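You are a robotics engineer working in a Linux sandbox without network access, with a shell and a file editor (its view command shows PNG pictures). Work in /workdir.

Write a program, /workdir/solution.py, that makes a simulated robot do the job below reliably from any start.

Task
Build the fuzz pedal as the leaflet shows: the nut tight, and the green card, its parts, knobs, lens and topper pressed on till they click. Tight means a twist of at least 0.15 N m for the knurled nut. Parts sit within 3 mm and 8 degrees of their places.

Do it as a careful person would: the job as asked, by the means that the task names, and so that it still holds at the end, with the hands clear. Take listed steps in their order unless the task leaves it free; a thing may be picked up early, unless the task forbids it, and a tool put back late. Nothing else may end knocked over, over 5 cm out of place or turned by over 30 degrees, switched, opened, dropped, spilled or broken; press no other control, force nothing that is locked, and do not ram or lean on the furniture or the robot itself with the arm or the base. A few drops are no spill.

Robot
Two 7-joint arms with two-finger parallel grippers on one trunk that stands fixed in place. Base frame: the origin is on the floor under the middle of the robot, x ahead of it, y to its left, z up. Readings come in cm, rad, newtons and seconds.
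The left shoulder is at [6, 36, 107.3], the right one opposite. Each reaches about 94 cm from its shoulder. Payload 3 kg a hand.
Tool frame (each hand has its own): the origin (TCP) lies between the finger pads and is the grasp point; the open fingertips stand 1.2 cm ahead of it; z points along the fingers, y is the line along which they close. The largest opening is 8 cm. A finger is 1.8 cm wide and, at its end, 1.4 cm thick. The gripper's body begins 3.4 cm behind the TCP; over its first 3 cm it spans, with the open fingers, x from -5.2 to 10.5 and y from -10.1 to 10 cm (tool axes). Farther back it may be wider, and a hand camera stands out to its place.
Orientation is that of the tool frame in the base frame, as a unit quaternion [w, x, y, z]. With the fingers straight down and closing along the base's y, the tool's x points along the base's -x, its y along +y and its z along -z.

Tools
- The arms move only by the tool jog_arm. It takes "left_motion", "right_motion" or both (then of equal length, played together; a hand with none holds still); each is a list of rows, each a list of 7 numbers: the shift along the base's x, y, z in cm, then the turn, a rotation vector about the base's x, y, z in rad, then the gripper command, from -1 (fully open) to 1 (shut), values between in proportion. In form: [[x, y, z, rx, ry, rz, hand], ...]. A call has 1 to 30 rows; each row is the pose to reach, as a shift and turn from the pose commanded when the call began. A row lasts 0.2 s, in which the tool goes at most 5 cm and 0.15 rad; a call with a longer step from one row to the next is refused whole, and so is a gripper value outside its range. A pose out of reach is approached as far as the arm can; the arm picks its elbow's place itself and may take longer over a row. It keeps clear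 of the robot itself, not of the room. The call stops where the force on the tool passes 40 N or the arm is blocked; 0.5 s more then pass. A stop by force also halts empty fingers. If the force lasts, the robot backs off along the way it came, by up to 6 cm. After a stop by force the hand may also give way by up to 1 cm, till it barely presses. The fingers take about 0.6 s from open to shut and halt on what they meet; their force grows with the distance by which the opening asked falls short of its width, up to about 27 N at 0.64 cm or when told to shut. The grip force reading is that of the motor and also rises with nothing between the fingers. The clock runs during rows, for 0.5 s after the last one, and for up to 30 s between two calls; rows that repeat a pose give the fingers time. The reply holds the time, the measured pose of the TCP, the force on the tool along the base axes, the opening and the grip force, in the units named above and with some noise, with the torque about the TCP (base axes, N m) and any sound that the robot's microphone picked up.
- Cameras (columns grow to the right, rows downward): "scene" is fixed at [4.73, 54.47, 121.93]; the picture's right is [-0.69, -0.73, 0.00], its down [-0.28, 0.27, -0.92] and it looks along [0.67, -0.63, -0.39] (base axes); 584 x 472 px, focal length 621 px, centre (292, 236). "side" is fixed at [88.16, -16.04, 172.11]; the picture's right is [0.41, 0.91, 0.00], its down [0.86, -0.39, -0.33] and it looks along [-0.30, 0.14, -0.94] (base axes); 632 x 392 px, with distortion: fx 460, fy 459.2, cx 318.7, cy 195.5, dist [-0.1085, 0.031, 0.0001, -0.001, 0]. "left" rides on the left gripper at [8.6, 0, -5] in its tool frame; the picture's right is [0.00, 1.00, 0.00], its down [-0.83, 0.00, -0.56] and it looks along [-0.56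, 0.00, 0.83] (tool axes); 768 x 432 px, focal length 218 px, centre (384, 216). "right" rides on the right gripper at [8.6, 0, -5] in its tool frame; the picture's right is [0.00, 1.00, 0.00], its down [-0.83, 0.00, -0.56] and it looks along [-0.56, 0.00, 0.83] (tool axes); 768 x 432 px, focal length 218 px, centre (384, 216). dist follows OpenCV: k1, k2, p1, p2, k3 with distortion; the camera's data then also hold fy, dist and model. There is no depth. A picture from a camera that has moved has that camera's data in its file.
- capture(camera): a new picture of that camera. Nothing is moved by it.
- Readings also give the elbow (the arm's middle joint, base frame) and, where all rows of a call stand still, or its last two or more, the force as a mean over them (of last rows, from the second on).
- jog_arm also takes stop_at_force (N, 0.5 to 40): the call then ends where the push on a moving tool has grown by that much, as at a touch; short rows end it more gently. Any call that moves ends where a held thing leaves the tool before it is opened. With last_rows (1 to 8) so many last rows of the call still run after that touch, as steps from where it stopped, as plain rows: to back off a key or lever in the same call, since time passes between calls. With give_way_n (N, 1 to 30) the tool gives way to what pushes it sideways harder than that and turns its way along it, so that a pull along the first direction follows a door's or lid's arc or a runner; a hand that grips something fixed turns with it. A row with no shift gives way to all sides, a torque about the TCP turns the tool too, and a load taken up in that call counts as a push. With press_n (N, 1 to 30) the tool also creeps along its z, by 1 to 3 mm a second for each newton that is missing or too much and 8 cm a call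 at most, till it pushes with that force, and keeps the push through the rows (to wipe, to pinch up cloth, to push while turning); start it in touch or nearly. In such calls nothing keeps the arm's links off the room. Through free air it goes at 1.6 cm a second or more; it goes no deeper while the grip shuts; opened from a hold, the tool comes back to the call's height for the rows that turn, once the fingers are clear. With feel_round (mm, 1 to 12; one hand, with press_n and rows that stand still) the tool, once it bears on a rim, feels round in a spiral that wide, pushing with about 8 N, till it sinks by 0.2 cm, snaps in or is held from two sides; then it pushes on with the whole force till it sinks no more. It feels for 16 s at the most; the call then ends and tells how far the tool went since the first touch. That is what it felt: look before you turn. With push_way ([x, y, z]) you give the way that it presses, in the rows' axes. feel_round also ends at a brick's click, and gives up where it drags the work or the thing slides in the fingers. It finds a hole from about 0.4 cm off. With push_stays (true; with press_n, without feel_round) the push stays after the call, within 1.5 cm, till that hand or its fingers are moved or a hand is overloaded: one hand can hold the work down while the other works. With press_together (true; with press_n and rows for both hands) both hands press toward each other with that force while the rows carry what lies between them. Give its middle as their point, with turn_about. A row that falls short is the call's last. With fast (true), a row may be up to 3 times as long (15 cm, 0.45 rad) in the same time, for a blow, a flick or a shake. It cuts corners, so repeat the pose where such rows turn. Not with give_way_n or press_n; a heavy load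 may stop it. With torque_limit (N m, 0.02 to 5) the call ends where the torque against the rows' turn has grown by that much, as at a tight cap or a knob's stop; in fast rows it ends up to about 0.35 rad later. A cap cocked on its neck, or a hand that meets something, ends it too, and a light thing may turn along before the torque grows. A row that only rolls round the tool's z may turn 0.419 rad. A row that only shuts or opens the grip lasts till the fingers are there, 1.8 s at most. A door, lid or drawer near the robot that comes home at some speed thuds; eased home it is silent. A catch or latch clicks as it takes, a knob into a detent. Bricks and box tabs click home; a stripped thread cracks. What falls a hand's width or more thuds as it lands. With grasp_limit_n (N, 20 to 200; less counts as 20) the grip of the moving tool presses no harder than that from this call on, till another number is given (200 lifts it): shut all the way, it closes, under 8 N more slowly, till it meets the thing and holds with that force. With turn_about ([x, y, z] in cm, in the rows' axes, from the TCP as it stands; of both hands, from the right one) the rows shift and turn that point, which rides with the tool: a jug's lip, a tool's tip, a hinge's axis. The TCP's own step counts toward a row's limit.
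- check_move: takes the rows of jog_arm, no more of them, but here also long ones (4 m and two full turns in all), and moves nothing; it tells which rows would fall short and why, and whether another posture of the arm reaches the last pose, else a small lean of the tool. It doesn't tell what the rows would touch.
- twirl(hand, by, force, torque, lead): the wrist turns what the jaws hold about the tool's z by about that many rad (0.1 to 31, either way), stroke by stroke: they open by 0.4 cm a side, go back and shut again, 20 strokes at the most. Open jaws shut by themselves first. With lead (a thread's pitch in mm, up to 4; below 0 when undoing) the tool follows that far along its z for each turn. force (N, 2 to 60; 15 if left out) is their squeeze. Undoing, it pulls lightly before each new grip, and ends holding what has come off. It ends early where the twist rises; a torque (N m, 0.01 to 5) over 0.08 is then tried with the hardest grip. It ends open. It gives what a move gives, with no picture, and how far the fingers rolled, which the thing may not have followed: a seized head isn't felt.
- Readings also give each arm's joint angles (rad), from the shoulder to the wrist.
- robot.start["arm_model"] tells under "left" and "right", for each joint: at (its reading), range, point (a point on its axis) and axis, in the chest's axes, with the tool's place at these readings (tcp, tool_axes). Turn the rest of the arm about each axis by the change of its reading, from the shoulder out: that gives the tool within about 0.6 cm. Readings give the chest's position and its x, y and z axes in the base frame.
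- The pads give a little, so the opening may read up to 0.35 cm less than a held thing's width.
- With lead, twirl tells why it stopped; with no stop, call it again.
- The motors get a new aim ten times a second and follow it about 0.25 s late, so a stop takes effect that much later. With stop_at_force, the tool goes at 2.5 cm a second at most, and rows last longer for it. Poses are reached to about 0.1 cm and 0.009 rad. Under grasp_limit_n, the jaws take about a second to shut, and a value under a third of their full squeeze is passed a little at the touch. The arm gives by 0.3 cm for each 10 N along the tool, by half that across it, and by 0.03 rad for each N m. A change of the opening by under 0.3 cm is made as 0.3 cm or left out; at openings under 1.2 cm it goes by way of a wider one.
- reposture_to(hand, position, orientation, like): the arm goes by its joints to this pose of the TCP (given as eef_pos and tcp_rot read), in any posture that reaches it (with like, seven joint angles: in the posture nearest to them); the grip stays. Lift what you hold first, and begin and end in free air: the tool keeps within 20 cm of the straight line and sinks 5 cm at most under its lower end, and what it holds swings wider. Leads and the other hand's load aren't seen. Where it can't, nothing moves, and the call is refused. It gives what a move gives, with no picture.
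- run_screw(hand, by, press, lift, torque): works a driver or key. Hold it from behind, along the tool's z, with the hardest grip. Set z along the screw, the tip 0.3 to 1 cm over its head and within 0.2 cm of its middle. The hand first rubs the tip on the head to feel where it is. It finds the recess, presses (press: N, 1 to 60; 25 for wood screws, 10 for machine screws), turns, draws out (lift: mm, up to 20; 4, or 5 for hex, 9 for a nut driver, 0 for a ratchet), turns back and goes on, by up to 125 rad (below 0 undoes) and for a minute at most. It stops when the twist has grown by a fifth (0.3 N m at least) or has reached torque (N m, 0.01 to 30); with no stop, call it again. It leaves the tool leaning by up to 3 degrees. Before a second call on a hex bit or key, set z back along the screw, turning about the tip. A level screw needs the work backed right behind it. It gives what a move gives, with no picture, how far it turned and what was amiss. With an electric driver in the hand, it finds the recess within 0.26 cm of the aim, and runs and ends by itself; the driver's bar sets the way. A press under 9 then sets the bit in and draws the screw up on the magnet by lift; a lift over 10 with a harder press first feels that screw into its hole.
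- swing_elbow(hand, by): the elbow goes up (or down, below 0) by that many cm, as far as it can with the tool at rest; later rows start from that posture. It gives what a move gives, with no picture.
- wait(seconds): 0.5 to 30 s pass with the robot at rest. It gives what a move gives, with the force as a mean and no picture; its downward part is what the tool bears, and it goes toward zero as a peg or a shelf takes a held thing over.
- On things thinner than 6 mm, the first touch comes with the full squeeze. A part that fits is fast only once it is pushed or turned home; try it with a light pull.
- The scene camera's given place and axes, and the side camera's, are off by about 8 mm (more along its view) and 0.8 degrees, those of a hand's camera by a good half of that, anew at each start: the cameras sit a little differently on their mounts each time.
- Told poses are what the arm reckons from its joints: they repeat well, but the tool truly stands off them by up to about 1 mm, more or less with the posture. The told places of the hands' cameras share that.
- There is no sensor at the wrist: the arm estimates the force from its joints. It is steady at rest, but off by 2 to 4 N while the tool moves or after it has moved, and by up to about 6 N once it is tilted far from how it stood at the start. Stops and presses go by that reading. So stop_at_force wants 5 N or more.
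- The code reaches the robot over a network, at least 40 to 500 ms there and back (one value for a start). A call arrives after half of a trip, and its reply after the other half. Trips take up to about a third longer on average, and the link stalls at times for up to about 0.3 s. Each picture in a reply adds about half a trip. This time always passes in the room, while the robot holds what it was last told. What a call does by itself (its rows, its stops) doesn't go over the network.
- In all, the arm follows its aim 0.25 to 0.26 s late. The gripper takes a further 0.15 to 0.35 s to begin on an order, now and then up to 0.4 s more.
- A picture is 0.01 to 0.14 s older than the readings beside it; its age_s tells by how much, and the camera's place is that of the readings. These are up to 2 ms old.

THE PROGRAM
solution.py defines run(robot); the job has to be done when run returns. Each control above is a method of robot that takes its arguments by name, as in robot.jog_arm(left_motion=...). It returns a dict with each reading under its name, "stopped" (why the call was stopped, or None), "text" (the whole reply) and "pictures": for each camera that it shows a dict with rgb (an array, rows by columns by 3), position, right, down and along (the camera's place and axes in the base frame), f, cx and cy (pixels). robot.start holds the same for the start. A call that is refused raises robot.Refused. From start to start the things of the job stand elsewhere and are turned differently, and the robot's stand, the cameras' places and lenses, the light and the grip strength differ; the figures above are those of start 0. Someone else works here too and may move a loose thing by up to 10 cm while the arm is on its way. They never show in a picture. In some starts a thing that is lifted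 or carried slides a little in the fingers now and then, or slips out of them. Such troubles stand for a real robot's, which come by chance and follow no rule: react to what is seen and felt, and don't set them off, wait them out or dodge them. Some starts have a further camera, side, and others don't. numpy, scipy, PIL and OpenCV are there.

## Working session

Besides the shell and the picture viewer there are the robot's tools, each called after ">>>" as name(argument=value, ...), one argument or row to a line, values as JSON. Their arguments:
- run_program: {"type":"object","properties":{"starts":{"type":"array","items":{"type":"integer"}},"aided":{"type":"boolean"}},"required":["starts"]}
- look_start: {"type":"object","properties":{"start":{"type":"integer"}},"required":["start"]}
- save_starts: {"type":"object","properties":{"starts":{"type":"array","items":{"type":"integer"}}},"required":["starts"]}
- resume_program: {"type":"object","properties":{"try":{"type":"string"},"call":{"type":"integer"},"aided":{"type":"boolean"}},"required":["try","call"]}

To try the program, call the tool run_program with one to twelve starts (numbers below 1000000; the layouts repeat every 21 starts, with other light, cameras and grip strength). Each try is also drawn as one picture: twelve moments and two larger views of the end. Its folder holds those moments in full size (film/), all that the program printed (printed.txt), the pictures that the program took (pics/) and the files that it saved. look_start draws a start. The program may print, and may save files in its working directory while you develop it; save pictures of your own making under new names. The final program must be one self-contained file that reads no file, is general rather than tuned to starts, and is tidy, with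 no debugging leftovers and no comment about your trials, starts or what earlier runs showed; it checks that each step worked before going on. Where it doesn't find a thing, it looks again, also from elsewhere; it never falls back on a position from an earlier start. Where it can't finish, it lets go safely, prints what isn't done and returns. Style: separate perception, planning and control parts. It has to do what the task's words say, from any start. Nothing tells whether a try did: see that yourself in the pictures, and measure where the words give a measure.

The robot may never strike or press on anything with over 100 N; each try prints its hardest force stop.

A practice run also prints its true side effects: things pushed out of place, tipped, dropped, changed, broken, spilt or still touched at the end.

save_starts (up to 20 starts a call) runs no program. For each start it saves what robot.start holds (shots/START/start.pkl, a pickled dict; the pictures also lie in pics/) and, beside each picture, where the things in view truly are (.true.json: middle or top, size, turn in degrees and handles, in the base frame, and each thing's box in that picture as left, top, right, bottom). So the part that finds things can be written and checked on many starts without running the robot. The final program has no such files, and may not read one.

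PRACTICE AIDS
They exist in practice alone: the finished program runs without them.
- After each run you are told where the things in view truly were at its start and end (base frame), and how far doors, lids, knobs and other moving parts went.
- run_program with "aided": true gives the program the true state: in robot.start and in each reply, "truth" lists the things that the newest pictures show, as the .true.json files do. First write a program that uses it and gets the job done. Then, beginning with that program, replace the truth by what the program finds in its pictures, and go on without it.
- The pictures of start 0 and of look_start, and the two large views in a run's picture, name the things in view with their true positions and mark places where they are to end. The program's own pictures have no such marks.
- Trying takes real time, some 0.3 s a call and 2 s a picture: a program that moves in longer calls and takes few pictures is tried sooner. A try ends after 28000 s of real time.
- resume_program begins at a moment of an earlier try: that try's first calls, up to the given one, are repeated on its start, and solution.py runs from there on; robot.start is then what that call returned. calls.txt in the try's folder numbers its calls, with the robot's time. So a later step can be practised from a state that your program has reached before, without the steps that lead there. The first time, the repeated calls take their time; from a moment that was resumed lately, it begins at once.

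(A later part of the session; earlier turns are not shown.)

```bash
cd /workdir; wc -l src/*.py; cat src/00_head.py src/10_geometry.py src/20_hand.py
```

```text
   12 src/00_head.py
  153 src/10_geometry.py
   62 src/20_hand.py
  170 src/30_kit.py
   32 src/35_relief.py
  263 src/40_view.py
  123 src/45_match.py
  167 src/50_bench.py
  982 total
"""Builds the fuzz pedal as its leaflet shows.

The file has five parts: geometry, the models of the hand and the kit, perception, planning and control.
The job itself, step by step, stands at the end.
"""
from functools import cached_property, lru_cache
from itertools import product

import cv2
import numpy as np
from scipy.spatial.transform import Rotation

# ---------------------------------------------------------------------------
# Geometry (cm and radians; the hand's yaw and pitch are in degrees)
# ---------------------------------------------------------------------------

X, Y, Z = np.eye(3)


def turn(vector):
    return Rotation.from_rotvec(vector).as_matrix()


def spin(degrees, axis=Z):
    return turn(np.radians(degrees) * np.asarray(axis, float))


def unit(v):
    return v / np.linalg.norm(v, axis=-1, keepdims=True)


def heading(v):
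    return np.degrees(np.arctan2(v[1], v[0]))


def wrap(degrees, period=360):
    return (degrees + period / 2) % period - period / 2


def angle_between(a, b):
    return np.degrees(np.arccos(np.clip(np.dot(unit(a), unit(b)), -1, 1)))


def tool_axes(yaw, pitch=0.0):
    """Fingers down and closing level; a positive pitch swings the fingertips toward the camera's back."""
    return spin(yaw) @ spin(pitch, Y) @ np.diag([-1.0, 1.0, -1.0])


class Pose:
    """A rigid frame. Calling it takes points from that frame to the outer one."""

    def __init__(self, pos=(0, 0, 0), rot=np.eye(3)):
        self.pos, self.rot = np.array(pos, float), rot

    def __call__(self, points):
        return np.asarray(points, float) @ self.rot.T + self.pos

    def __matmul__(self, other):
        return Pose(self(other.pos), self.rot @ other.rot)

    def local(self, points):
        return (np.asarray(points, float) - self.pos) @ self.rot

    def inverse(self):
        return Pose(-self.pos @ self.rot, self.rot.T)

    def shifted(self, by):
        return Pose(self.pos + by, self.rot)

    @property
    def yaw(self):
        return heading(self.rot[:, 0])

    @property
    def tilt(self):
        return angle_between(self.rot[:, 2], Z)


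def rectangle(length, width, x=0.0, y=0.0):
    return np.array([[1, 1], [-1, 1], [-1, -1], [1, -1]]) * [length / 2, width / 2] + [x, y]


def circle(diameter, x=0.0, y=0.0, sides=20):
    a = np.arange(sides) * 2 * np.pi / sides
    return np.column_stack([np.cos(a), np.sin(a)]) * diameter / 2 + [x, y]


def lifted(outline, z):
    return np.column_stack([outline, np.full(len(outline), z)])


class Shape:
    """A thing's model: convex prisms, which block the view and the hand, and samples along its edges."""

    def __init__(self, spacing=0.25):
        self.spacing = spacing
        self.corners, self.planes = [], []
        self.samples = np.zeros((0, 13))  # point, tangent, both faces' normals, seen only as an outline

    def line(self, a, b, face=Z, other=None, smooth=False):
        a, b = np.array(a, float), np.array(b, float)
        n = max(1, int(round(np.linalg.norm(b - a) / self.spacing)))
        points = a + np.outer((np.arange(n) + 0.5) / n, b - a)
        rest = np.concatenate([unit(b - a), face, face if other is None else other, [smooth]])
        self.samples = np.vstack([self.samples, np.column_stack([points, np.tile(rest, (n, 1))])])
        return self

    def mark(self, outline, z, face=Z):
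        """A flat figure, such as a hole's rim or a printed patch."""
        points = lifted(outline, z)
        for a, b in zip(points, np.roll(points, -1, 0)):
            self.line(a, b, face)
        return self

    def prism(self, outline, z0, z1, edges="top sides foot"):
        low, high = lifted(outline, z0), lifted(outline, z1)
        walls = unit(np.cross(np.roll(low, -1, 0) - low, Z))
        normals = np.vstack([walls, Z, -Z])
        self.corners.append(np.vstack([low, high]))
        self.planes.append(np.column_stack([normals, np.append((walls * low).sum(1), [z1, -z0])]))
        for i in range(len(low)):
            j = (i + 1) % len(low)
            if "top" in edges:
                self.line(high[i], high[j], Z, walls[i])
            if "foot" in edges:
                self.line(low[i], low[j], -Z, walls[i])
            if "sides" in edges:
                self.line(low[i], high[i], walls[i - 1], walls[i], smooth=len(low) > 4)
        return self

    def joined(self, other, pose, edges=True):
        """Takes in another shape, which stands at a pose in this one's frame."""
        for corners, planes in zip(other.corners, other.planes):
            normals = planes[:, :3] @ pose.rot.T
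            self.corners.append(pose(corners))
            self.planes.append(np.column_stack([normals, planes[:, 3] + normals @ pose.pos]))
        if edges:
            s = other.samples
            turned = [s[:, i:i + 3] @ pose.rot.T for i in (3, 6, 9)]
            self.samples = np.vstack([self.samples, np.column_stack([pose(s[:, :3]), *turned, s[:, 12]])])
        return self

    def facing(self, eye):
        """The samples turned toward an eye."""
        s = self.samples
        toward = eye - s[:, :3]
        first, second = (s[:, 6:9] * toward).sum(1) > 0, (s[:, 9:12] * toward).sum(1) > 0
        return s[np.where(s[:, 12] > 0, first != second, first | second)]

    def hides(self, eye, points, margin=-0.02):
        """Which points lie behind one of the prisms, seen from an eye."""
        hidden = np.zeros(len(points), bool)
        if len(points) == 0:
            return hidden
        low, high = np.minimum(points.min(0), eye), np.maximum(points.max(0), eye)
        for planes, corners in zip(self.planes, self.corners):
            if (corners.min(0) > high).any() or (corners.max(0) + margin < low).any():
                continue
            room = planes[:, 3] + margin - planes[:, :3] @ eye
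            rate = (points - eye) @ planes[:, :3].T
            t = room / np.where(np.abs(rate) < 1e-9, 1e-9, rate)
            enter = np.where(rate < 0, t, 0).max(1)
            leave = np.where(rate >= 0, t, 0.995).min(1)
            hidden |= enter < np.minimum(leave, 0.995)
        return hidden
# ---------------------------------------------------------------------------
# Model of the hand (tool frame)
# ---------------------------------------------------------------------------

SHOULDERS = {"left": np.array([6.0, 36.0, 107.3]), "right": np.array([6.0, -36.0, 107.3])}
CAMERA_MOUNT = Pose([8.62, 0.0, -5.05], spin(-34.2, Y) @ spin(90))
FINGERTIP = 1.22

# Cuts through a finger and through the rest of the hand: z, x from and to, y from and to.
FINGER_CUTS = [(FINGERTIP, -0.88, 0.88, 0.0, 1.35), (-0.55, -0.9, 0.9, 0.0, 1.5),
               (-2.1, -1.03, 1.03, 0.0, 2.6), (-3.5, -1.05, 1.05, 0.0, 2.6)]
BODY_CUTS = [[(-3.45, -1.6, 1.6, -9.7, 9.7), (-3.9, -2.3, 2.3, -10.1, 10.1), (-10.0, -3.2, 3.2, -10.4, 10.4)],
             [(-4.6, -5.3, 0.0, -1.8, 1.8), (-10.0, -5.3, 0.0, -1.8, 1.8)],
             [(-4.8, 7.0, 9.5, -1.4, 1.4), (-7.0, 4.0, 11.3, -1.4, 1.4), (-10.0, 2.0, 9.5, -1.4, 1.4)],
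             [(-10.0, -5.5, 5.5, -5.5, 5.5), (-28.0, -6.5, 6.5, -6.5, 6.5)]]

# Straight edges of a shut finger, and of the gripper's body, that the hand's own camera sees.
FINGER_EDGES = np.array([[[0.687, -0.596, 1.077], [0.631, -0.147, 1.112]],
                         [[0.917, -1.415, 0.91], [0.932, -1.426, -0.301]],
                         [[0.902, -0.927, 0.802], [0.923, -0.928, -0.365]],
                         [[0.937, -1.573, -0.669], [1.029, -2.288, -1.882]],
                         [[1.061, -2.524, -2.219], [1.062, -2.53, -3.07]],
                         [[0.804, -0.789, -0.645], [-0.409, -0.79, -0.642]],
                         [[-0.879, -0.774, -0.596], [-0.904, -1.184, -1.36]]])
BODY_EDGE = np.array([[1.568, -6.0, -3.505], [1.568, 6.0, -3.505]])


def cut_corners(cut):
    z, x0, x1, y0, y1 = cut
    return np.array([[x0, y0, z], [x1, y0, z], [x1, y1, z], [x0, y1, z]])


def both_fingers(points, opening):
    moved = points + Y * opening / 2
    return moved, moved * [1, -1, 1]


def skin(cuts, spacing):
    """Points spread over the sides and the tip of a body given by its cuts."""
    def spread(a, b):
        return np.linspace(a, b, 2 + int(np.abs(b - a).max() / spacing))

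    rings = [cut_corners(c) for c in cuts]
    points = [spread(a, b) for a, b in zip(spread(rings[0][0], rings[0][1]), spread(rings[0][3], rings[0][2]))]
    for first, second in zip(rings, rings[1:]):
        for ring in np.linspace(first, second, 2 + int(abs(second[0, 2] - first[0, 2]) / (2 * spacing)))[1:]:
            points += [spread(ring[i - 1], ring[i])[1:] for i in range(4)]
    return np.vstack(points)


FINGER_SKIN = skin(FINGER_CUTS, 0.22)
BODY_SKIN = np.vstack([skin(cuts, 0.7 if cuts[0][0] > -10 else 2.0) for cuts in BODY_CUTS])


@lru_cache(maxsize=32)
def hand_edges(opening):
    shape = Shape(0.12)
    for edge in FINGER_EDGES * [1, -1, 1]:
        for a, b in both_fingers(edge, opening):
            shape.line(a, b, X)
    shape.spacing = 0.5
    return shape.line(*BODY_EDGE, X)
```

```bash
cd /workdir; cat src/30_kit.py src/35_relief.py
```

```text
# ---------------------------------------------------------------------------
# Models of the kit. The pedal's x runs from the switch to the pots; its heights count from the mat.
# ---------------------------------------------------------------------------

TABLE_Z, MAT_Z = 75.0, 76.0
MAT_SIZE = np.array([21.0, 66.0])
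POSTS = [(5.6, -2.0), (5.6, 2.0), (-5.6, -2.0), (-5.6, 2.0)]
POTS = [(4.6, -1.4), (4.6, 1.4), (2.0, 0.0)]
LAMP, SWITCH = (-1.0, 0.0), (-4.2, 0.0)
SOCKETS = {"yellow capacitor": (-2.09, -1.73), "red capacitor": (0.32, -1.73), "chip": (-1.0, 1.54)}
PLATE_Z, CARD_Z, COVER_Z = 0.3, 2.2, 4.0


def rim_points(outline, spacing):
    """Points along an outline, and the outward normal at each."""
    points, normals = [], []
    for a, b in zip(outline, np.roll(outline, -1, 0)):
        row = np.linspace(a, b, 2 + int(np.linalg.norm(b - a) / spacing))[:-1]
        points.append(row)
        normals.append(np.tile(unit((b - a)[::-1] * [1, -1]), (len(row), 1)))
    return np.vstack(points), np.vstack(normals)


class Kind:
    """A sort of part. Its frame lies in its middle; x is its length or pointer, z is up once it is fitted.

    A keyed part has a front; a blank one has a top that does not show.
    """

    def __init__(self, name, size, tint, count=1, round_=False, keyed=False, either_way_up=False, blank=False):
        self.name, self.size, self.tint, self.count = name, np.array(size, float), tint, count
        self.round, self.keyed, self.either_way_up, self.blank = round_, keyed, either_way_up, blank
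        self.half = self.size[2] / 2
        self.radius = np.linalg.norm(self.size[1:] if round_ else self.size) / 2
        self.outline = circle(size[0], sides=16) if round_ else rectangle(*size[:2])
        self.handles = [(np.zeros(3), self.size)]
        self.probes = {}
        spacing = 0.15 * max(self.size) ** 0.5
        self.shape = Shape(spacing)
        rim = rim_points(self.outline, spacing)[0]
        self.skin = np.vstack([lifted(rim, z) for z in np.linspace(-self.half, self.half, 2 + int(size[2] / spacing))]
                              + [lifted(rim[::2] * share, z) for share in (0.25, 0.5, 0.75) for z in (-self.half, self.half)])

    def solid(self, edges="top sides foot"):
        self.shape.prism(self.outline, -self.half, self.half, edges)
        return self

    def bored(self, diameter, ends=(-1, 1)):
        for end in ends:
            self.shape.mark(circle(diameter, sides=12), end * self.half, end * Z)
        return self

    def paint(self, tint, points, normals):
        """Spots whose colour is known."""
        rows = np.column_stack([points, np.broadcast_to(normals, np.shape(points))])
        self.probes[tint] = np.vstack([self.probes.get(tint, rows[:0]), rows])
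        return self

    def paint_ends(self, outline, tint=None):
        for end in (-1, 1):
            self.paint(tint or self.tint, lifted(outline, end * self.half), end * Z)
        return self

    def painted(self, share=0.5):
        """Gives the part its colour all round: on the walls, and on a ring on each end."""
        following = np.roll(self.outline, -1, 0)
        for a, b in list(zip(self.outline, following))[::2 if self.round else 1]:
            spots = np.linspace(a, b, 3 if self.round else 4)[1:-1]
            self.paint(self.tint, np.vstack([lifted(spots, z * self.half) for z in (-0.4, 0.4)]),
                       unit(np.append((b - a)[::-1] * [1, -1], 0)))
        return self.paint_ends(share * (self.outline[1::2] if self.round else rim_points(self.outline, self.size[1])[0]))


def make_knob():
    kind = Kind("knob", (1.86, 1.86, 1.47), "black", 3, round_=True, keyed=True).solid().painted(0.72)
    kind.shape.mark(rectangle(0.7, 0.2, 0.5), kind.half)
    return kind.paint("light", [[x, 0, kind.half] for x in (0.35, 0.5, 0.65)], Z)


def make_chip():
    kind = Kind("chip", (1.98, 0.8, 0.8), "black", keyed=True).solid(edges="")
    kind.shape.samples = Shape(0.2).prism(rectangle(1.98, 0.66), 0.06, 0.4).mark(circle(0.34, 0.7, sides=8), 0.4).samples
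    for side in (-1, 1):
        for x in np.linspace(-0.77, 0.77, 7):
            kind.shape.line([x, 0.39 * side, -0.35], [x, 0.39 * side, -0.05], side * Y)
        kind.paint("black", [[x, 0.33 * side, 0.28] for x in (-0.6, 0, 0.6)], side * Y)
    kind.paint("black", [[x, 0, 0.4] for x in (-0.7, -0.4, -0.1, 0.2)], Z)
    kind.paint("black", [[x, 0, 0.06] for x in (-0.6, 0, 0.6)], -Z)
    return kind.paint("light", [[0.7, 0, 0.4]], Z)


def make_battery():
    kind = Kind("battery", (4.62, 2.58, 1.7), "blue", keyed=True, either_way_up=True).solid()
    seam = Shape(0.3).prism(rectangle(2, 2.58, 0.08), -kind.half, kind.half).samples
    kind.shape.samples = np.vstack([kind.shape.samples, seam[seam[:, 0] > 1.07]])
    kind.paint_ends(rectangle(1.6, 1.9, -0.2)).paint_ends(rectangle(0.4, 1.6, 1.7), "light")
    kind.paint_ends(rectangle(1.6, 1.9, -0.2), "navy")
    for side in (-1, 1):
        kind.paint("blue", [[x, 1.29 * side, 0] for x in (-1.6, -0.6, 0.4)], side * Y)
        kind.paint("light", [[1.7, 1.29 * side, 0]], side * Y)
    return kind


def make_card():
    kind = Kind("card", (12.2, 5.0, 0.16), "green", keyed=True).solid("top")
    shape, face = kind.shape, kind.half
    shape.spacing = 0.2
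    for post in POSTS:
        shape.mark(circle(0.59, *post, 10), face)
    for pot in POTS:
        shape.prism(circle(1.63, *pot), face, 1.52, "top").prism(circle(0.59, *pot, 12), 1.52, 2.82, "sides")
    for name, socket in SOCKETS.items():
        shape.prism(rectangle(2.3 if name == "chip" else 2.05, 1.09, *socket), face, 0.42, "top")
    shape.prism(circle(0.51, *LAMP, 12), face, 2.62, "sides").prism(rectangle(1.78, 1.78, *SWITCH), face, 1.51, "top")
    shape.prism(circle(1.21, *SWITCH), 1.51, 2.92, "sides").prism(circle(0.87, *SWITCH), 2.92, 3.7, "top")
    kind.handles.append((np.array([*SWITCH, 0.95]), np.array([1.78, 1.78, 1.1])))
    kind.paint("green", lifted([(x, 2.2) for x in (-4, -2.8, 1, 2.5)] + [(0.3, -0.5), (-2.3, 0), (3.2, -2.2)], face), Z)
    return kind.paint("light", lifted(np.array(POTS) + [0, 0.55], 1.52), Z)


def make_cover():
    kind = Kind("cover", (13.0, 5.8, 3.7), "orange", keyed=True).solid().painted(0.85)
    kind.shape.spacing = 0.2
    holes = [(pot, 0.78) for pot in POTS] + [(LAMP, 0.66), (SWITCH, 1.35)]
    for place, diameter in holes:
        kind.shape.mark(circle(diameter, *place, 12), kind.half)
    return kind.paint("black", lifted([place for place, _ in holes], kind.half), Z)


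KINDS = {kind.name: kind for kind in [
    Kind("spacer", (1.0, 1.0, 1.9), "light", 4, round_=True, either_way_up=True).solid().bored(0.56).painted(0.78),
    make_battery(),
    make_card(),
    Kind("yellow capacitor", (1.78, 0.78, 1.19), "yellow", blank=True).solid().painted(),
    Kind("red capacitor", (1.78, 0.78, 1.19), "red", blank=True).solid().painted(),
    make_chip(),
    make_cover(),
    Kind("washer", (2.44, 2.44, 0.29), "light", round_=True, either_way_up=True).solid().bored(1.3)
    .paint_ends(circle(1.9, sides=8)),
    Kind("nut", (2.6, 2.6, 0.78), "light", round_=True, either_way_up=True).solid().bored(1.25)
    .paint_ends(circle(1.9, sides=8)),
    make_knob(),
    Kind("topper", (2.22, 2.22, 1.02), "green", round_=True).solid().bored(0.95, [-1]).painted(0.7),
    Kind("lens", (1.3, 1.3, 1.04), "red", round_=True).solid().bored(0.55, [-1]).painted(0.7)]}


def make_mat():
    """The mat with the rests that are fixed on it."""
    shape = Shape(1.0).prism(rectangle(*MAT_SIZE), TABLE_Z - MAT_Z, 0, "top")
    shape.prism(rectangle(3.0, 1.8, 6.2, -8.5), 0, 0.6, "").prism(circle(1.8, 5.8, -21.5), 0, 0.9, "")
    for x in (-3.0, 3.0):
        shape.prism(rectangle(0.8, 3.2, x, 19.2), 0, 0.9, "")
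    for x, y in product((-1.8, -6.6), (25.5, 30.1)):
        shape.prism(circle(0.4, x, y, 8), 0, 0.75, "")
    return shape


def make_nest():
    """The wooden frame with the pedal's base in it."""
    shape = Shape().prism(rectangle(14.7, 7.5), 0, PLATE_Z, "top").mark(rectangle(13.06, 5.86), PLATE_Z)
    for post in POSTS:
        shape.prism(circle(0.47, *post, 12), PLATE_Z, 2.7, "sides")
    for end, side in product((-1, 1), repeat=2):
        shape.prism(rectangle(1.55, 0.2, 2.0 * end, 1.5 * side), PLATE_Z, 0.9, "")
        shape.prism(rectangle(1.8, 0.2, 3.7 * end, 2.6 * side), PLATE_Z, 0.75, "")
        shape.prism(rectangle(0.2, 1.6, 2.68 * end, 0.8 * side), PLATE_Z, 0.9, "")
    return shape


MAT, NEST = make_mat(), make_nest()
class Relief:
    """A height map of a rectangle of the bench. Nothing is taken to be hollow below."""

    def __init__(self, centre, reach, cell):
        self.corner, self.cell = np.asarray(centre)[:2] - reach, cell
        rows, columns = np.round(2 * np.broadcast_to(reach, 2) / cell).astype(int) + 1
        self.x = self.corner[0] + cell * np.arange(rows)[:, None]
        self.y = self.corner[1] + cell * np.arange(columns)[None, :]
        self.heights = np.full((rows, columns), TABLE_Z, np.float32)

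    def add(self, shape, pose):
        for corners in shape.corners:
            points = pose(corners)
            cells = (points[:, :2] - self.corner) / self.cell
            low = np.maximum(np.floor(cells.min(0)).astype(int), 0)
            high = np.maximum(np.ceil(cells.max(0)).astype(int) + 1, 0)
            patch = self.heights[low[0]:high[0], low[1]:high[1]]
            if patch.size:
                inside = np.zeros(patch.shape, np.uint8)
                cv2.fillConvexPoly(inside, cv2.convexHull(np.round((cells - low)[:, ::-1] * 16).astype(np.int32)), 1, shift=4)
                np.maximum(patch, inside * np.float32(points[:, 2].max()), out=patch)
        return self

    def widened(self, margin):
        size = 2 * round(margin / self.cell) + 1
        return cv2.dilate(self.heights, cv2.getStructuringElement(cv2.MORPH_ELLIPSE, (size, size)))

    def at(self, points, heights=None):
        cells = ((points[..., :2] - self.corner) / self.cell + 0.5).astype(np.int32)
        rows, columns = self.heights.shape
        heights = self.heights if heights is None else heights
        return heights[np.clip(cells[..., 0], 0, rows - 1), np.clip(cells[..., 1], 0, columns - 1)]
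```

```bash
cd /workdir; cat src/40_view.py
```

```text
# ---------------------------------------------------------------------------
# Perception: pictures, and models fitted to them
# ---------------------------------------------------------------------------

def blur(image, sigma):
    return cv2.GaussianBlur(image, (0, 0), sigma)


def pick_pixels(image, uv):
    """The image at pixel positions of any shape; zero outside."""
    count, width = uv.size // 2, 1024
    places = np.zeros((count // width + 1, width, 2), np.float32)
    places.reshape(-1, 2)[:count] = uv.reshape(-1, 2)
    values = cv2.remap(image, places, None, cv2.INTER_LINEAR)
    return values.reshape(-1, *image.shape[2:])[:count].reshape(uv.shape[:-1] + image.shape[2:])


def ramp(x, low, high):
    return np.clip((x - low) / (high - low), 0, 1)


def doubled(normals):
    """Directions as double angles, which makes opposite ones equal."""
    return np.stack([normals[..., 0] ** 2 - normals[..., 1] ** 2, 2 * normals[..., 0] * normals[..., 1]], -1)


def tint_map(image, name):
    """How much each pixel of a colour-balanced image looks like a named colour, in light or in shade."""
    r, g, b = cv2.split(image)
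    top = np.maximum(np.maximum(r, g), b)
    scale = top + 0.06
    return {"red": lambda: ramp((r - g - 1.2 * np.abs(g - b)) / scale, 0.2, 0.4),
            "orange": lambda: ramp(np.minimum(r - g, 1.8 * (g - b)) / scale, 0.2, 0.3),
            "yellow": lambda: ramp((g - b - 0.8 * np.abs(r - g)) / scale, 0.14, 0.28),
            "green": lambda: ramp((g - np.maximum(r, b)) / scale, 0.08, 0.22),
            "blue": lambda: ramp(np.minimum(b - g, 1.5 * (g - r)) / scale, 0.05, 0.14),
            "navy": lambda: ramp((g - r) / scale, 0.17, 0.23) * ramp((b - g) / scale, 0.1, 0.18),
            "black": lambda: ramp(top, 0.5, 0.36) * ramp(np.abs(b - r) / scale, 0.32, 0.2),
            "light": lambda: ramp(top, 0.22, 0.42) * ramp(np.ptp(image, axis=2) / scale, 0.36, 0.2)}[name]()


class Camera:
    """What has been learned about a hand camera: where it sits on the hand, and its colour balance."""

    def __init__(self):
        self.mount = CAMERA_MOUNT
        self.gain = np.full(3, 1 / 190, np.float32)


class View:
    """A picture from a hand camera, with the hand's pose and opening."""

    def __init__(self, picture, camera, opening):
        u, _, vt = np.linalg.svd(np.column_stack([picture["right"], picture["down"], picture["along"]]))
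        self.hand = Pose(picture["position"], u @ vt) @ CAMERA_MOUNT.inverse()
        self.raw, self.camera, self.opening = picture["rgb"], camera, opening
        self.focal, self.centre = picture["f"], np.array([picture["cx"], picture["cy"]]) - 0.5
        self.eye, self.tints = self.hand @ camera.mount, {}

    def renewed(self, hand=None):
        """The same picture under the camera's present calibration, optionally with the hand put elsewhere."""
        view = object.__new__(View)
        for name in ("raw", "camera", "opening", "focal", "centre"):
            setattr(view, name, getattr(self, name))
        view.hand = hand or self.hand
        view.eye, view.tints = view.hand @ self.camera.mount, {}
        return view

    def project(self, points):
        q = self.eye.local(points)
        return q[..., :2] / np.maximum(q[..., 2:], 0.05) * self.focal + self.centre

    def on_level(self, uv, z):
        """Where the rays through these pixels meet a level plane."""
        uv = np.asarray(uv, float)
        rays = np.concatenate([(uv - self.centre) / self.focal, np.ones(uv.shape[:-1] + (1,))], -1) @ self.eye.rot.T
        return self.eye.pos + rays * (z - self.eye.pos[2]) / np.minimum(rays[..., 2:], -1e-3)

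    def scale(self, point):
        """Pixels per cm at a point."""
        return self.focal / max(self.eye.local(point)[2], 1.0)

    @cached_property
    def image(self):
        return blur(self.raw.astype(np.float32) * self.camera.gain, 0.7)

    @cached_property
    def clear(self):
        """One where the hand itself does not fill the picture."""
        mask = np.zeros(self.raw.shape[:2], np.uint8)
        mask[3:-3, 3:-3] = 1
        rings = [cut_corners(cut) for cut in FINGER_CUTS]
        for first, second in zip(rings, rings[1:]):
            for corners in both_fingers(np.vstack([first, second]), self.opening):
                cv2.fillConvexPoly(mask, cv2.convexHull(self.project(self.hand(corners)).round().astype(np.int32)), 0)
        mask[int(self.project(self.hand(BODY_EDGE))[:, 1].min()) - 2:] = 0
        return cv2.erode(mask, np.ones((3, 3), np.uint8)).astype(np.float32)

    def sees(self, points):
        return pick_pixels(self.clear, self.project(points)) > 0.99

    @cached_property
    def edges(self):
        """Per pixel, the edge's direction as a double angle; its length is near one on the crest of a clear edge."""
        level = np.sqrt(self.image + 0.02)
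        gx, gy = cv2.Sobel(level, -1, 1, 0, scale=0.125), cv2.Sobel(level, -1, 0, 1, scale=0.125)
        xx, yy, xy = (gx * gx).sum(2), (gy * gy).sum(2), (gx * gy).sum(2)
        norm = 1.6 * blur(xx + yy, 1.8) + 0.018 ** 2
        return np.dstack([(xx - yy) / norm, 2 * xy / norm])

    @cached_property
    def soft_edges(self):
        return 1.3 * blur(self.edges, 1.0)

    @cached_property
    def speckle(self):
        """High where edges of several directions lie close together, as round a small thing; zero along a line."""
        edges = self.edges * self.clear[..., None]
        return blur(np.linalg.norm(edges, axis=2), 5.0) - np.linalg.norm(blur(edges, 5.0), axis=2)

    def tint(self, name):
        if name not in self.tints:
            self.tints[name] = tint_map(self.image, name)
        return self.tints[name]

    def edge_normals(self, points, tangents):
        uv = self.project(points)
        along = unit(self.project(points + 0.01 * tangents) - uv + 1e-9)
        return uv, along[..., ::-1] * [1, -1]

    def nearest_edges(self, uv, normals, reach):
        """For each pixel position, the offset along its normal to the clearest edge near by, and a trust in it."""
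        steps = np.arange(-reach - 1, reach + 1.01, 0.5)
        profile = pick_pixels(self.image, uv[:, None] + normals[:, None] * steps[:, None])
        slope = np.linalg.norm(profile[:, 2:] - profile[:, :-2], axis=2)
        left, middle, right = slope[:, :-2], slope[:, 1:-1], slope[:, 2:]
        noise = 0.025 + 0.045 * np.sqrt(profile.mean((1, 2)))[:, None]
        trust = (middle >= np.maximum(left, right)) * middle ** 2 / (middle ** 2 + noise ** 2)
        best = (trust * middle ** 0.3 * np.exp(-0.5 * (steps[2:-2] / (0.8 * reach)) ** 2)).argmax(1)
        at = np.arange(len(uv)), best
        bend = np.minimum(left[at] - 2 * middle[at] + right[at], -1e-6)
        return steps[2:-2][best] + np.clip(0.25 * (left[at] - right[at]) / bend, -0.5, 0.5), trust[at]


def visible_samples(shape, pose, view, blockers=(), masked=True):
    """Points and tangents of the edges that a view should show."""
    eye = pose.local(view.eye.pos)
    samples = shape.facing(eye)
    keep = np.ones(len(samples), bool)
    if len(shape.planes) > 1:
        keep &= ~shape.hides(eye, samples[:, :3])
    points = pose(samples[:, :3])
    for other, where in blockers:
        keep &= ~other.hides(where.local(view.eye.pos), where.local(points), -0.05)
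    if masked:
        keep &= view.sees(points)
    return points[keep], samples[keep, 3:6] @ pose.rot.T


def measure_edges(shape, pose, view, reach, blockers=(), masked=True):
    """For each visible sample: its point, how its picture moves with it, the offset to the edge found, and a trust."""
    points, tangents = visible_samples(shape, pose, view, blockers, masked)
    uv, normals = view.edge_normals(points, tangents)
    q = view.eye.local(points)
    pull = np.column_stack([normals, -(normals * q[:, :2]).sum(1) / q[:, 2]]) * view.focal / q[:, 2:]
    return (points, pull @ view.eye.rot.T, *view.nearest_edges(uv, normals, reach))


def robust_step(rows, offsets, trusts, reach, play, moved):
    """The change that best explains the offsets, outliers aside, and the share of the edges that it meets."""
    rows, offsets, trusts = np.vstack(rows), np.concatenate(offsets), np.concatenate(trusts)
    step, width = np.zeros(len(play)), 0.3 * reach
    for _ in range(5):
        weights = 0.3 * trusts / (1 + ((offsets - rows @ step) / width) ** 2) ** 1.5 / width ** 2
        step = np.linalg.solve(rows.T @ (rows * weights[:, None]) + np.diag(play ** -2),
                               rows.T @ (weights * offsets) - moved / play ** 2)
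    return step, float(np.sum(trusts * np.exp(-0.5 * ((offsets - rows @ step) / 0.8) ** 2)) / (len(trusts) + 1))


def fit(shape, pose, views, play, reaches=(4, 3, 2, 2), axes=np.eye(3), blockers=(), masked=True):
    """Draws a model onto the edges in some views. Returns its pose and the share of its edges that were met.

    play holds how far the pose may be off: three shifts (cm) along the axes and three turns (degrees) about them.
    shape may be a function of the view.
    """
    play = np.concatenate([play[:3], np.radians(play[3:])]) + 1e-6
    moved, met = np.zeros(6), 0.0
    for reach in reaches:
        points, pulls, offsets, trusts = zip(*(
            measure_edges(shape(view) if callable(shape) else shape, pose, view, reach, blockers, masked) for view in views))
        rows = [np.hstack([pull @ axes, np.cross(p - pose.pos, pull) @ axes]) for p, pull in zip(points, pulls)]
        step, met = robust_step(rows, offsets, trusts, reach, play, moved)
        moved += step
        pose = Pose(pose.pos + axes @ step[:3], turn(axes @ step[3:]) @ pose.rot)
    return pose, met


def edge_scores(shape, pose, shifts, view, field, masked=True):
    """How well a field of edges follows the model when it is moved by each of the shifts."""
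    points, tangents = visible_samples(shape, pose, view, masked=masked)
    directions = doubled(view.edge_normals(points, tangents)[1])
    return (pick_pixels(field, view.project(points + shifts[:, None])) * directions).sum((1, 2)) / (len(points) + 1)


def grid(radius, step, axes=(X, Y)):
    ticks = np.arange(-round(radius / step), round(radius / step) + 1) * step
    shifts = np.array(list(product(ticks, repeat=len(axes)))) @ np.array(axes)
    return shifts[np.linalg.norm(shifts, axis=1) <= radius + step / 2]


def calibrate_mount(camera, views):
    """Finds where the camera truly sits, from the fingers in its pictures. Returns the share of their edges met."""
    camera.mount = CAMERA_MOUNT
    views = [view.renewed(Pose()) for view in views]

    def fingers(view):
        return hand_edges(round(view.opening, 2))

    shifts = grid(1.1, 0.12, (X, Y, Z))
    score = sum(edge_scores(fingers(v), Pose(), shifts, v, blur(v.edges, 2.0), masked=False)
                for v in views[::max(1, len(views) // 4)])
    starts = []
    for shift in shifts[np.argsort(-score)[:150]]:
        if len(starts) < 4 and all(np.linalg.norm(shift - other) > 0.25 for other in starts):
            starts.append(shift)
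    pose, met = max((fit(fingers, Pose(shift), views, (1, 1, 1, 0.6, 0.6, 0.6), (6, 5, 4, 3, 2, 2), masked=False)
                     for shift in starts), key=lambda result: result[1])
    camera.mount = pose.inverse() @ CAMERA_MOUNT
    return met


def refine_mount(camera, views, solids):
    """Refines the camera's place on the hand by the fingers and by things that stand level at known heights."""
    play = np.array([0.5, 0.5, 0.5, 0.02, 0.02, 0.02] + [0.5, 0.5, 0.05] * len(solids))
    shapes, poses = map(list, zip(*solids))
    moved = np.zeros(len(play))
    for reach in (5, 4, 3, 2, 2):
        rows, offsets, trusts = [], [], []
        for view in views:
            view.eye = view.hand @ camera.mount
            for i, (shape, pose) in enumerate([*zip(shapes, poses), (hand_edges(round(view.opening, 2)), view.hand)]):
                on_bench = i < len(solids)
                others = [solid for j, solid in enumerate(zip(shapes, poses)) if j != i and on_bench]
                points, pull, offset, trust = measure_edges(shape, pose, view, reach, others, masked=on_bench)
                row = np.zeros((len(points), len(play)))
                row[:, :6] = -np.hstack([pull @ view.hand.rot, np.cross(points - view.eye.pos, pull) @ view.hand.rot])
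                if on_bench:
                    row[:, 6 + 3 * i:9 + 3 * i] = np.column_stack([pull[:, :2], np.cross(points - pose.pos, pull)[:, 2]])
                rows.append(row)
                offsets.append(offset)
                trusts.append(trust)
        step, _ = robust_step(rows, offsets, trusts, reach, play, moved)
        moved += step
        camera.mount = Pose(camera.mount.pos + step[:3], turn(step[3:6]) @ camera.mount.rot)
        poses = [Pose(pose.pos + [dx, dy, 0], turn(angle * Z) @ pose.rot)
                 for pose, (dx, dy, angle) in zip(poses, step[6:].reshape(-1, 3))]


def balance_colours(camera, views):
    """Scales the camera's colours so that the well-lit grey bench reads one in each of them."""
    pixels = np.vstack([view.raw[view.clear > 0][::23] for view in views]).astype(np.float32)
    pixels = pixels[(np.ptp(pixels, axis=1) < 0.25 * pixels.max(1)) & (pixels.max(1) < 252)]
    camera.gain = 1 / np.median(pixels[pixels.sum(1) > np.percentile(pixels.sum(1), 45)], axis=0)
```

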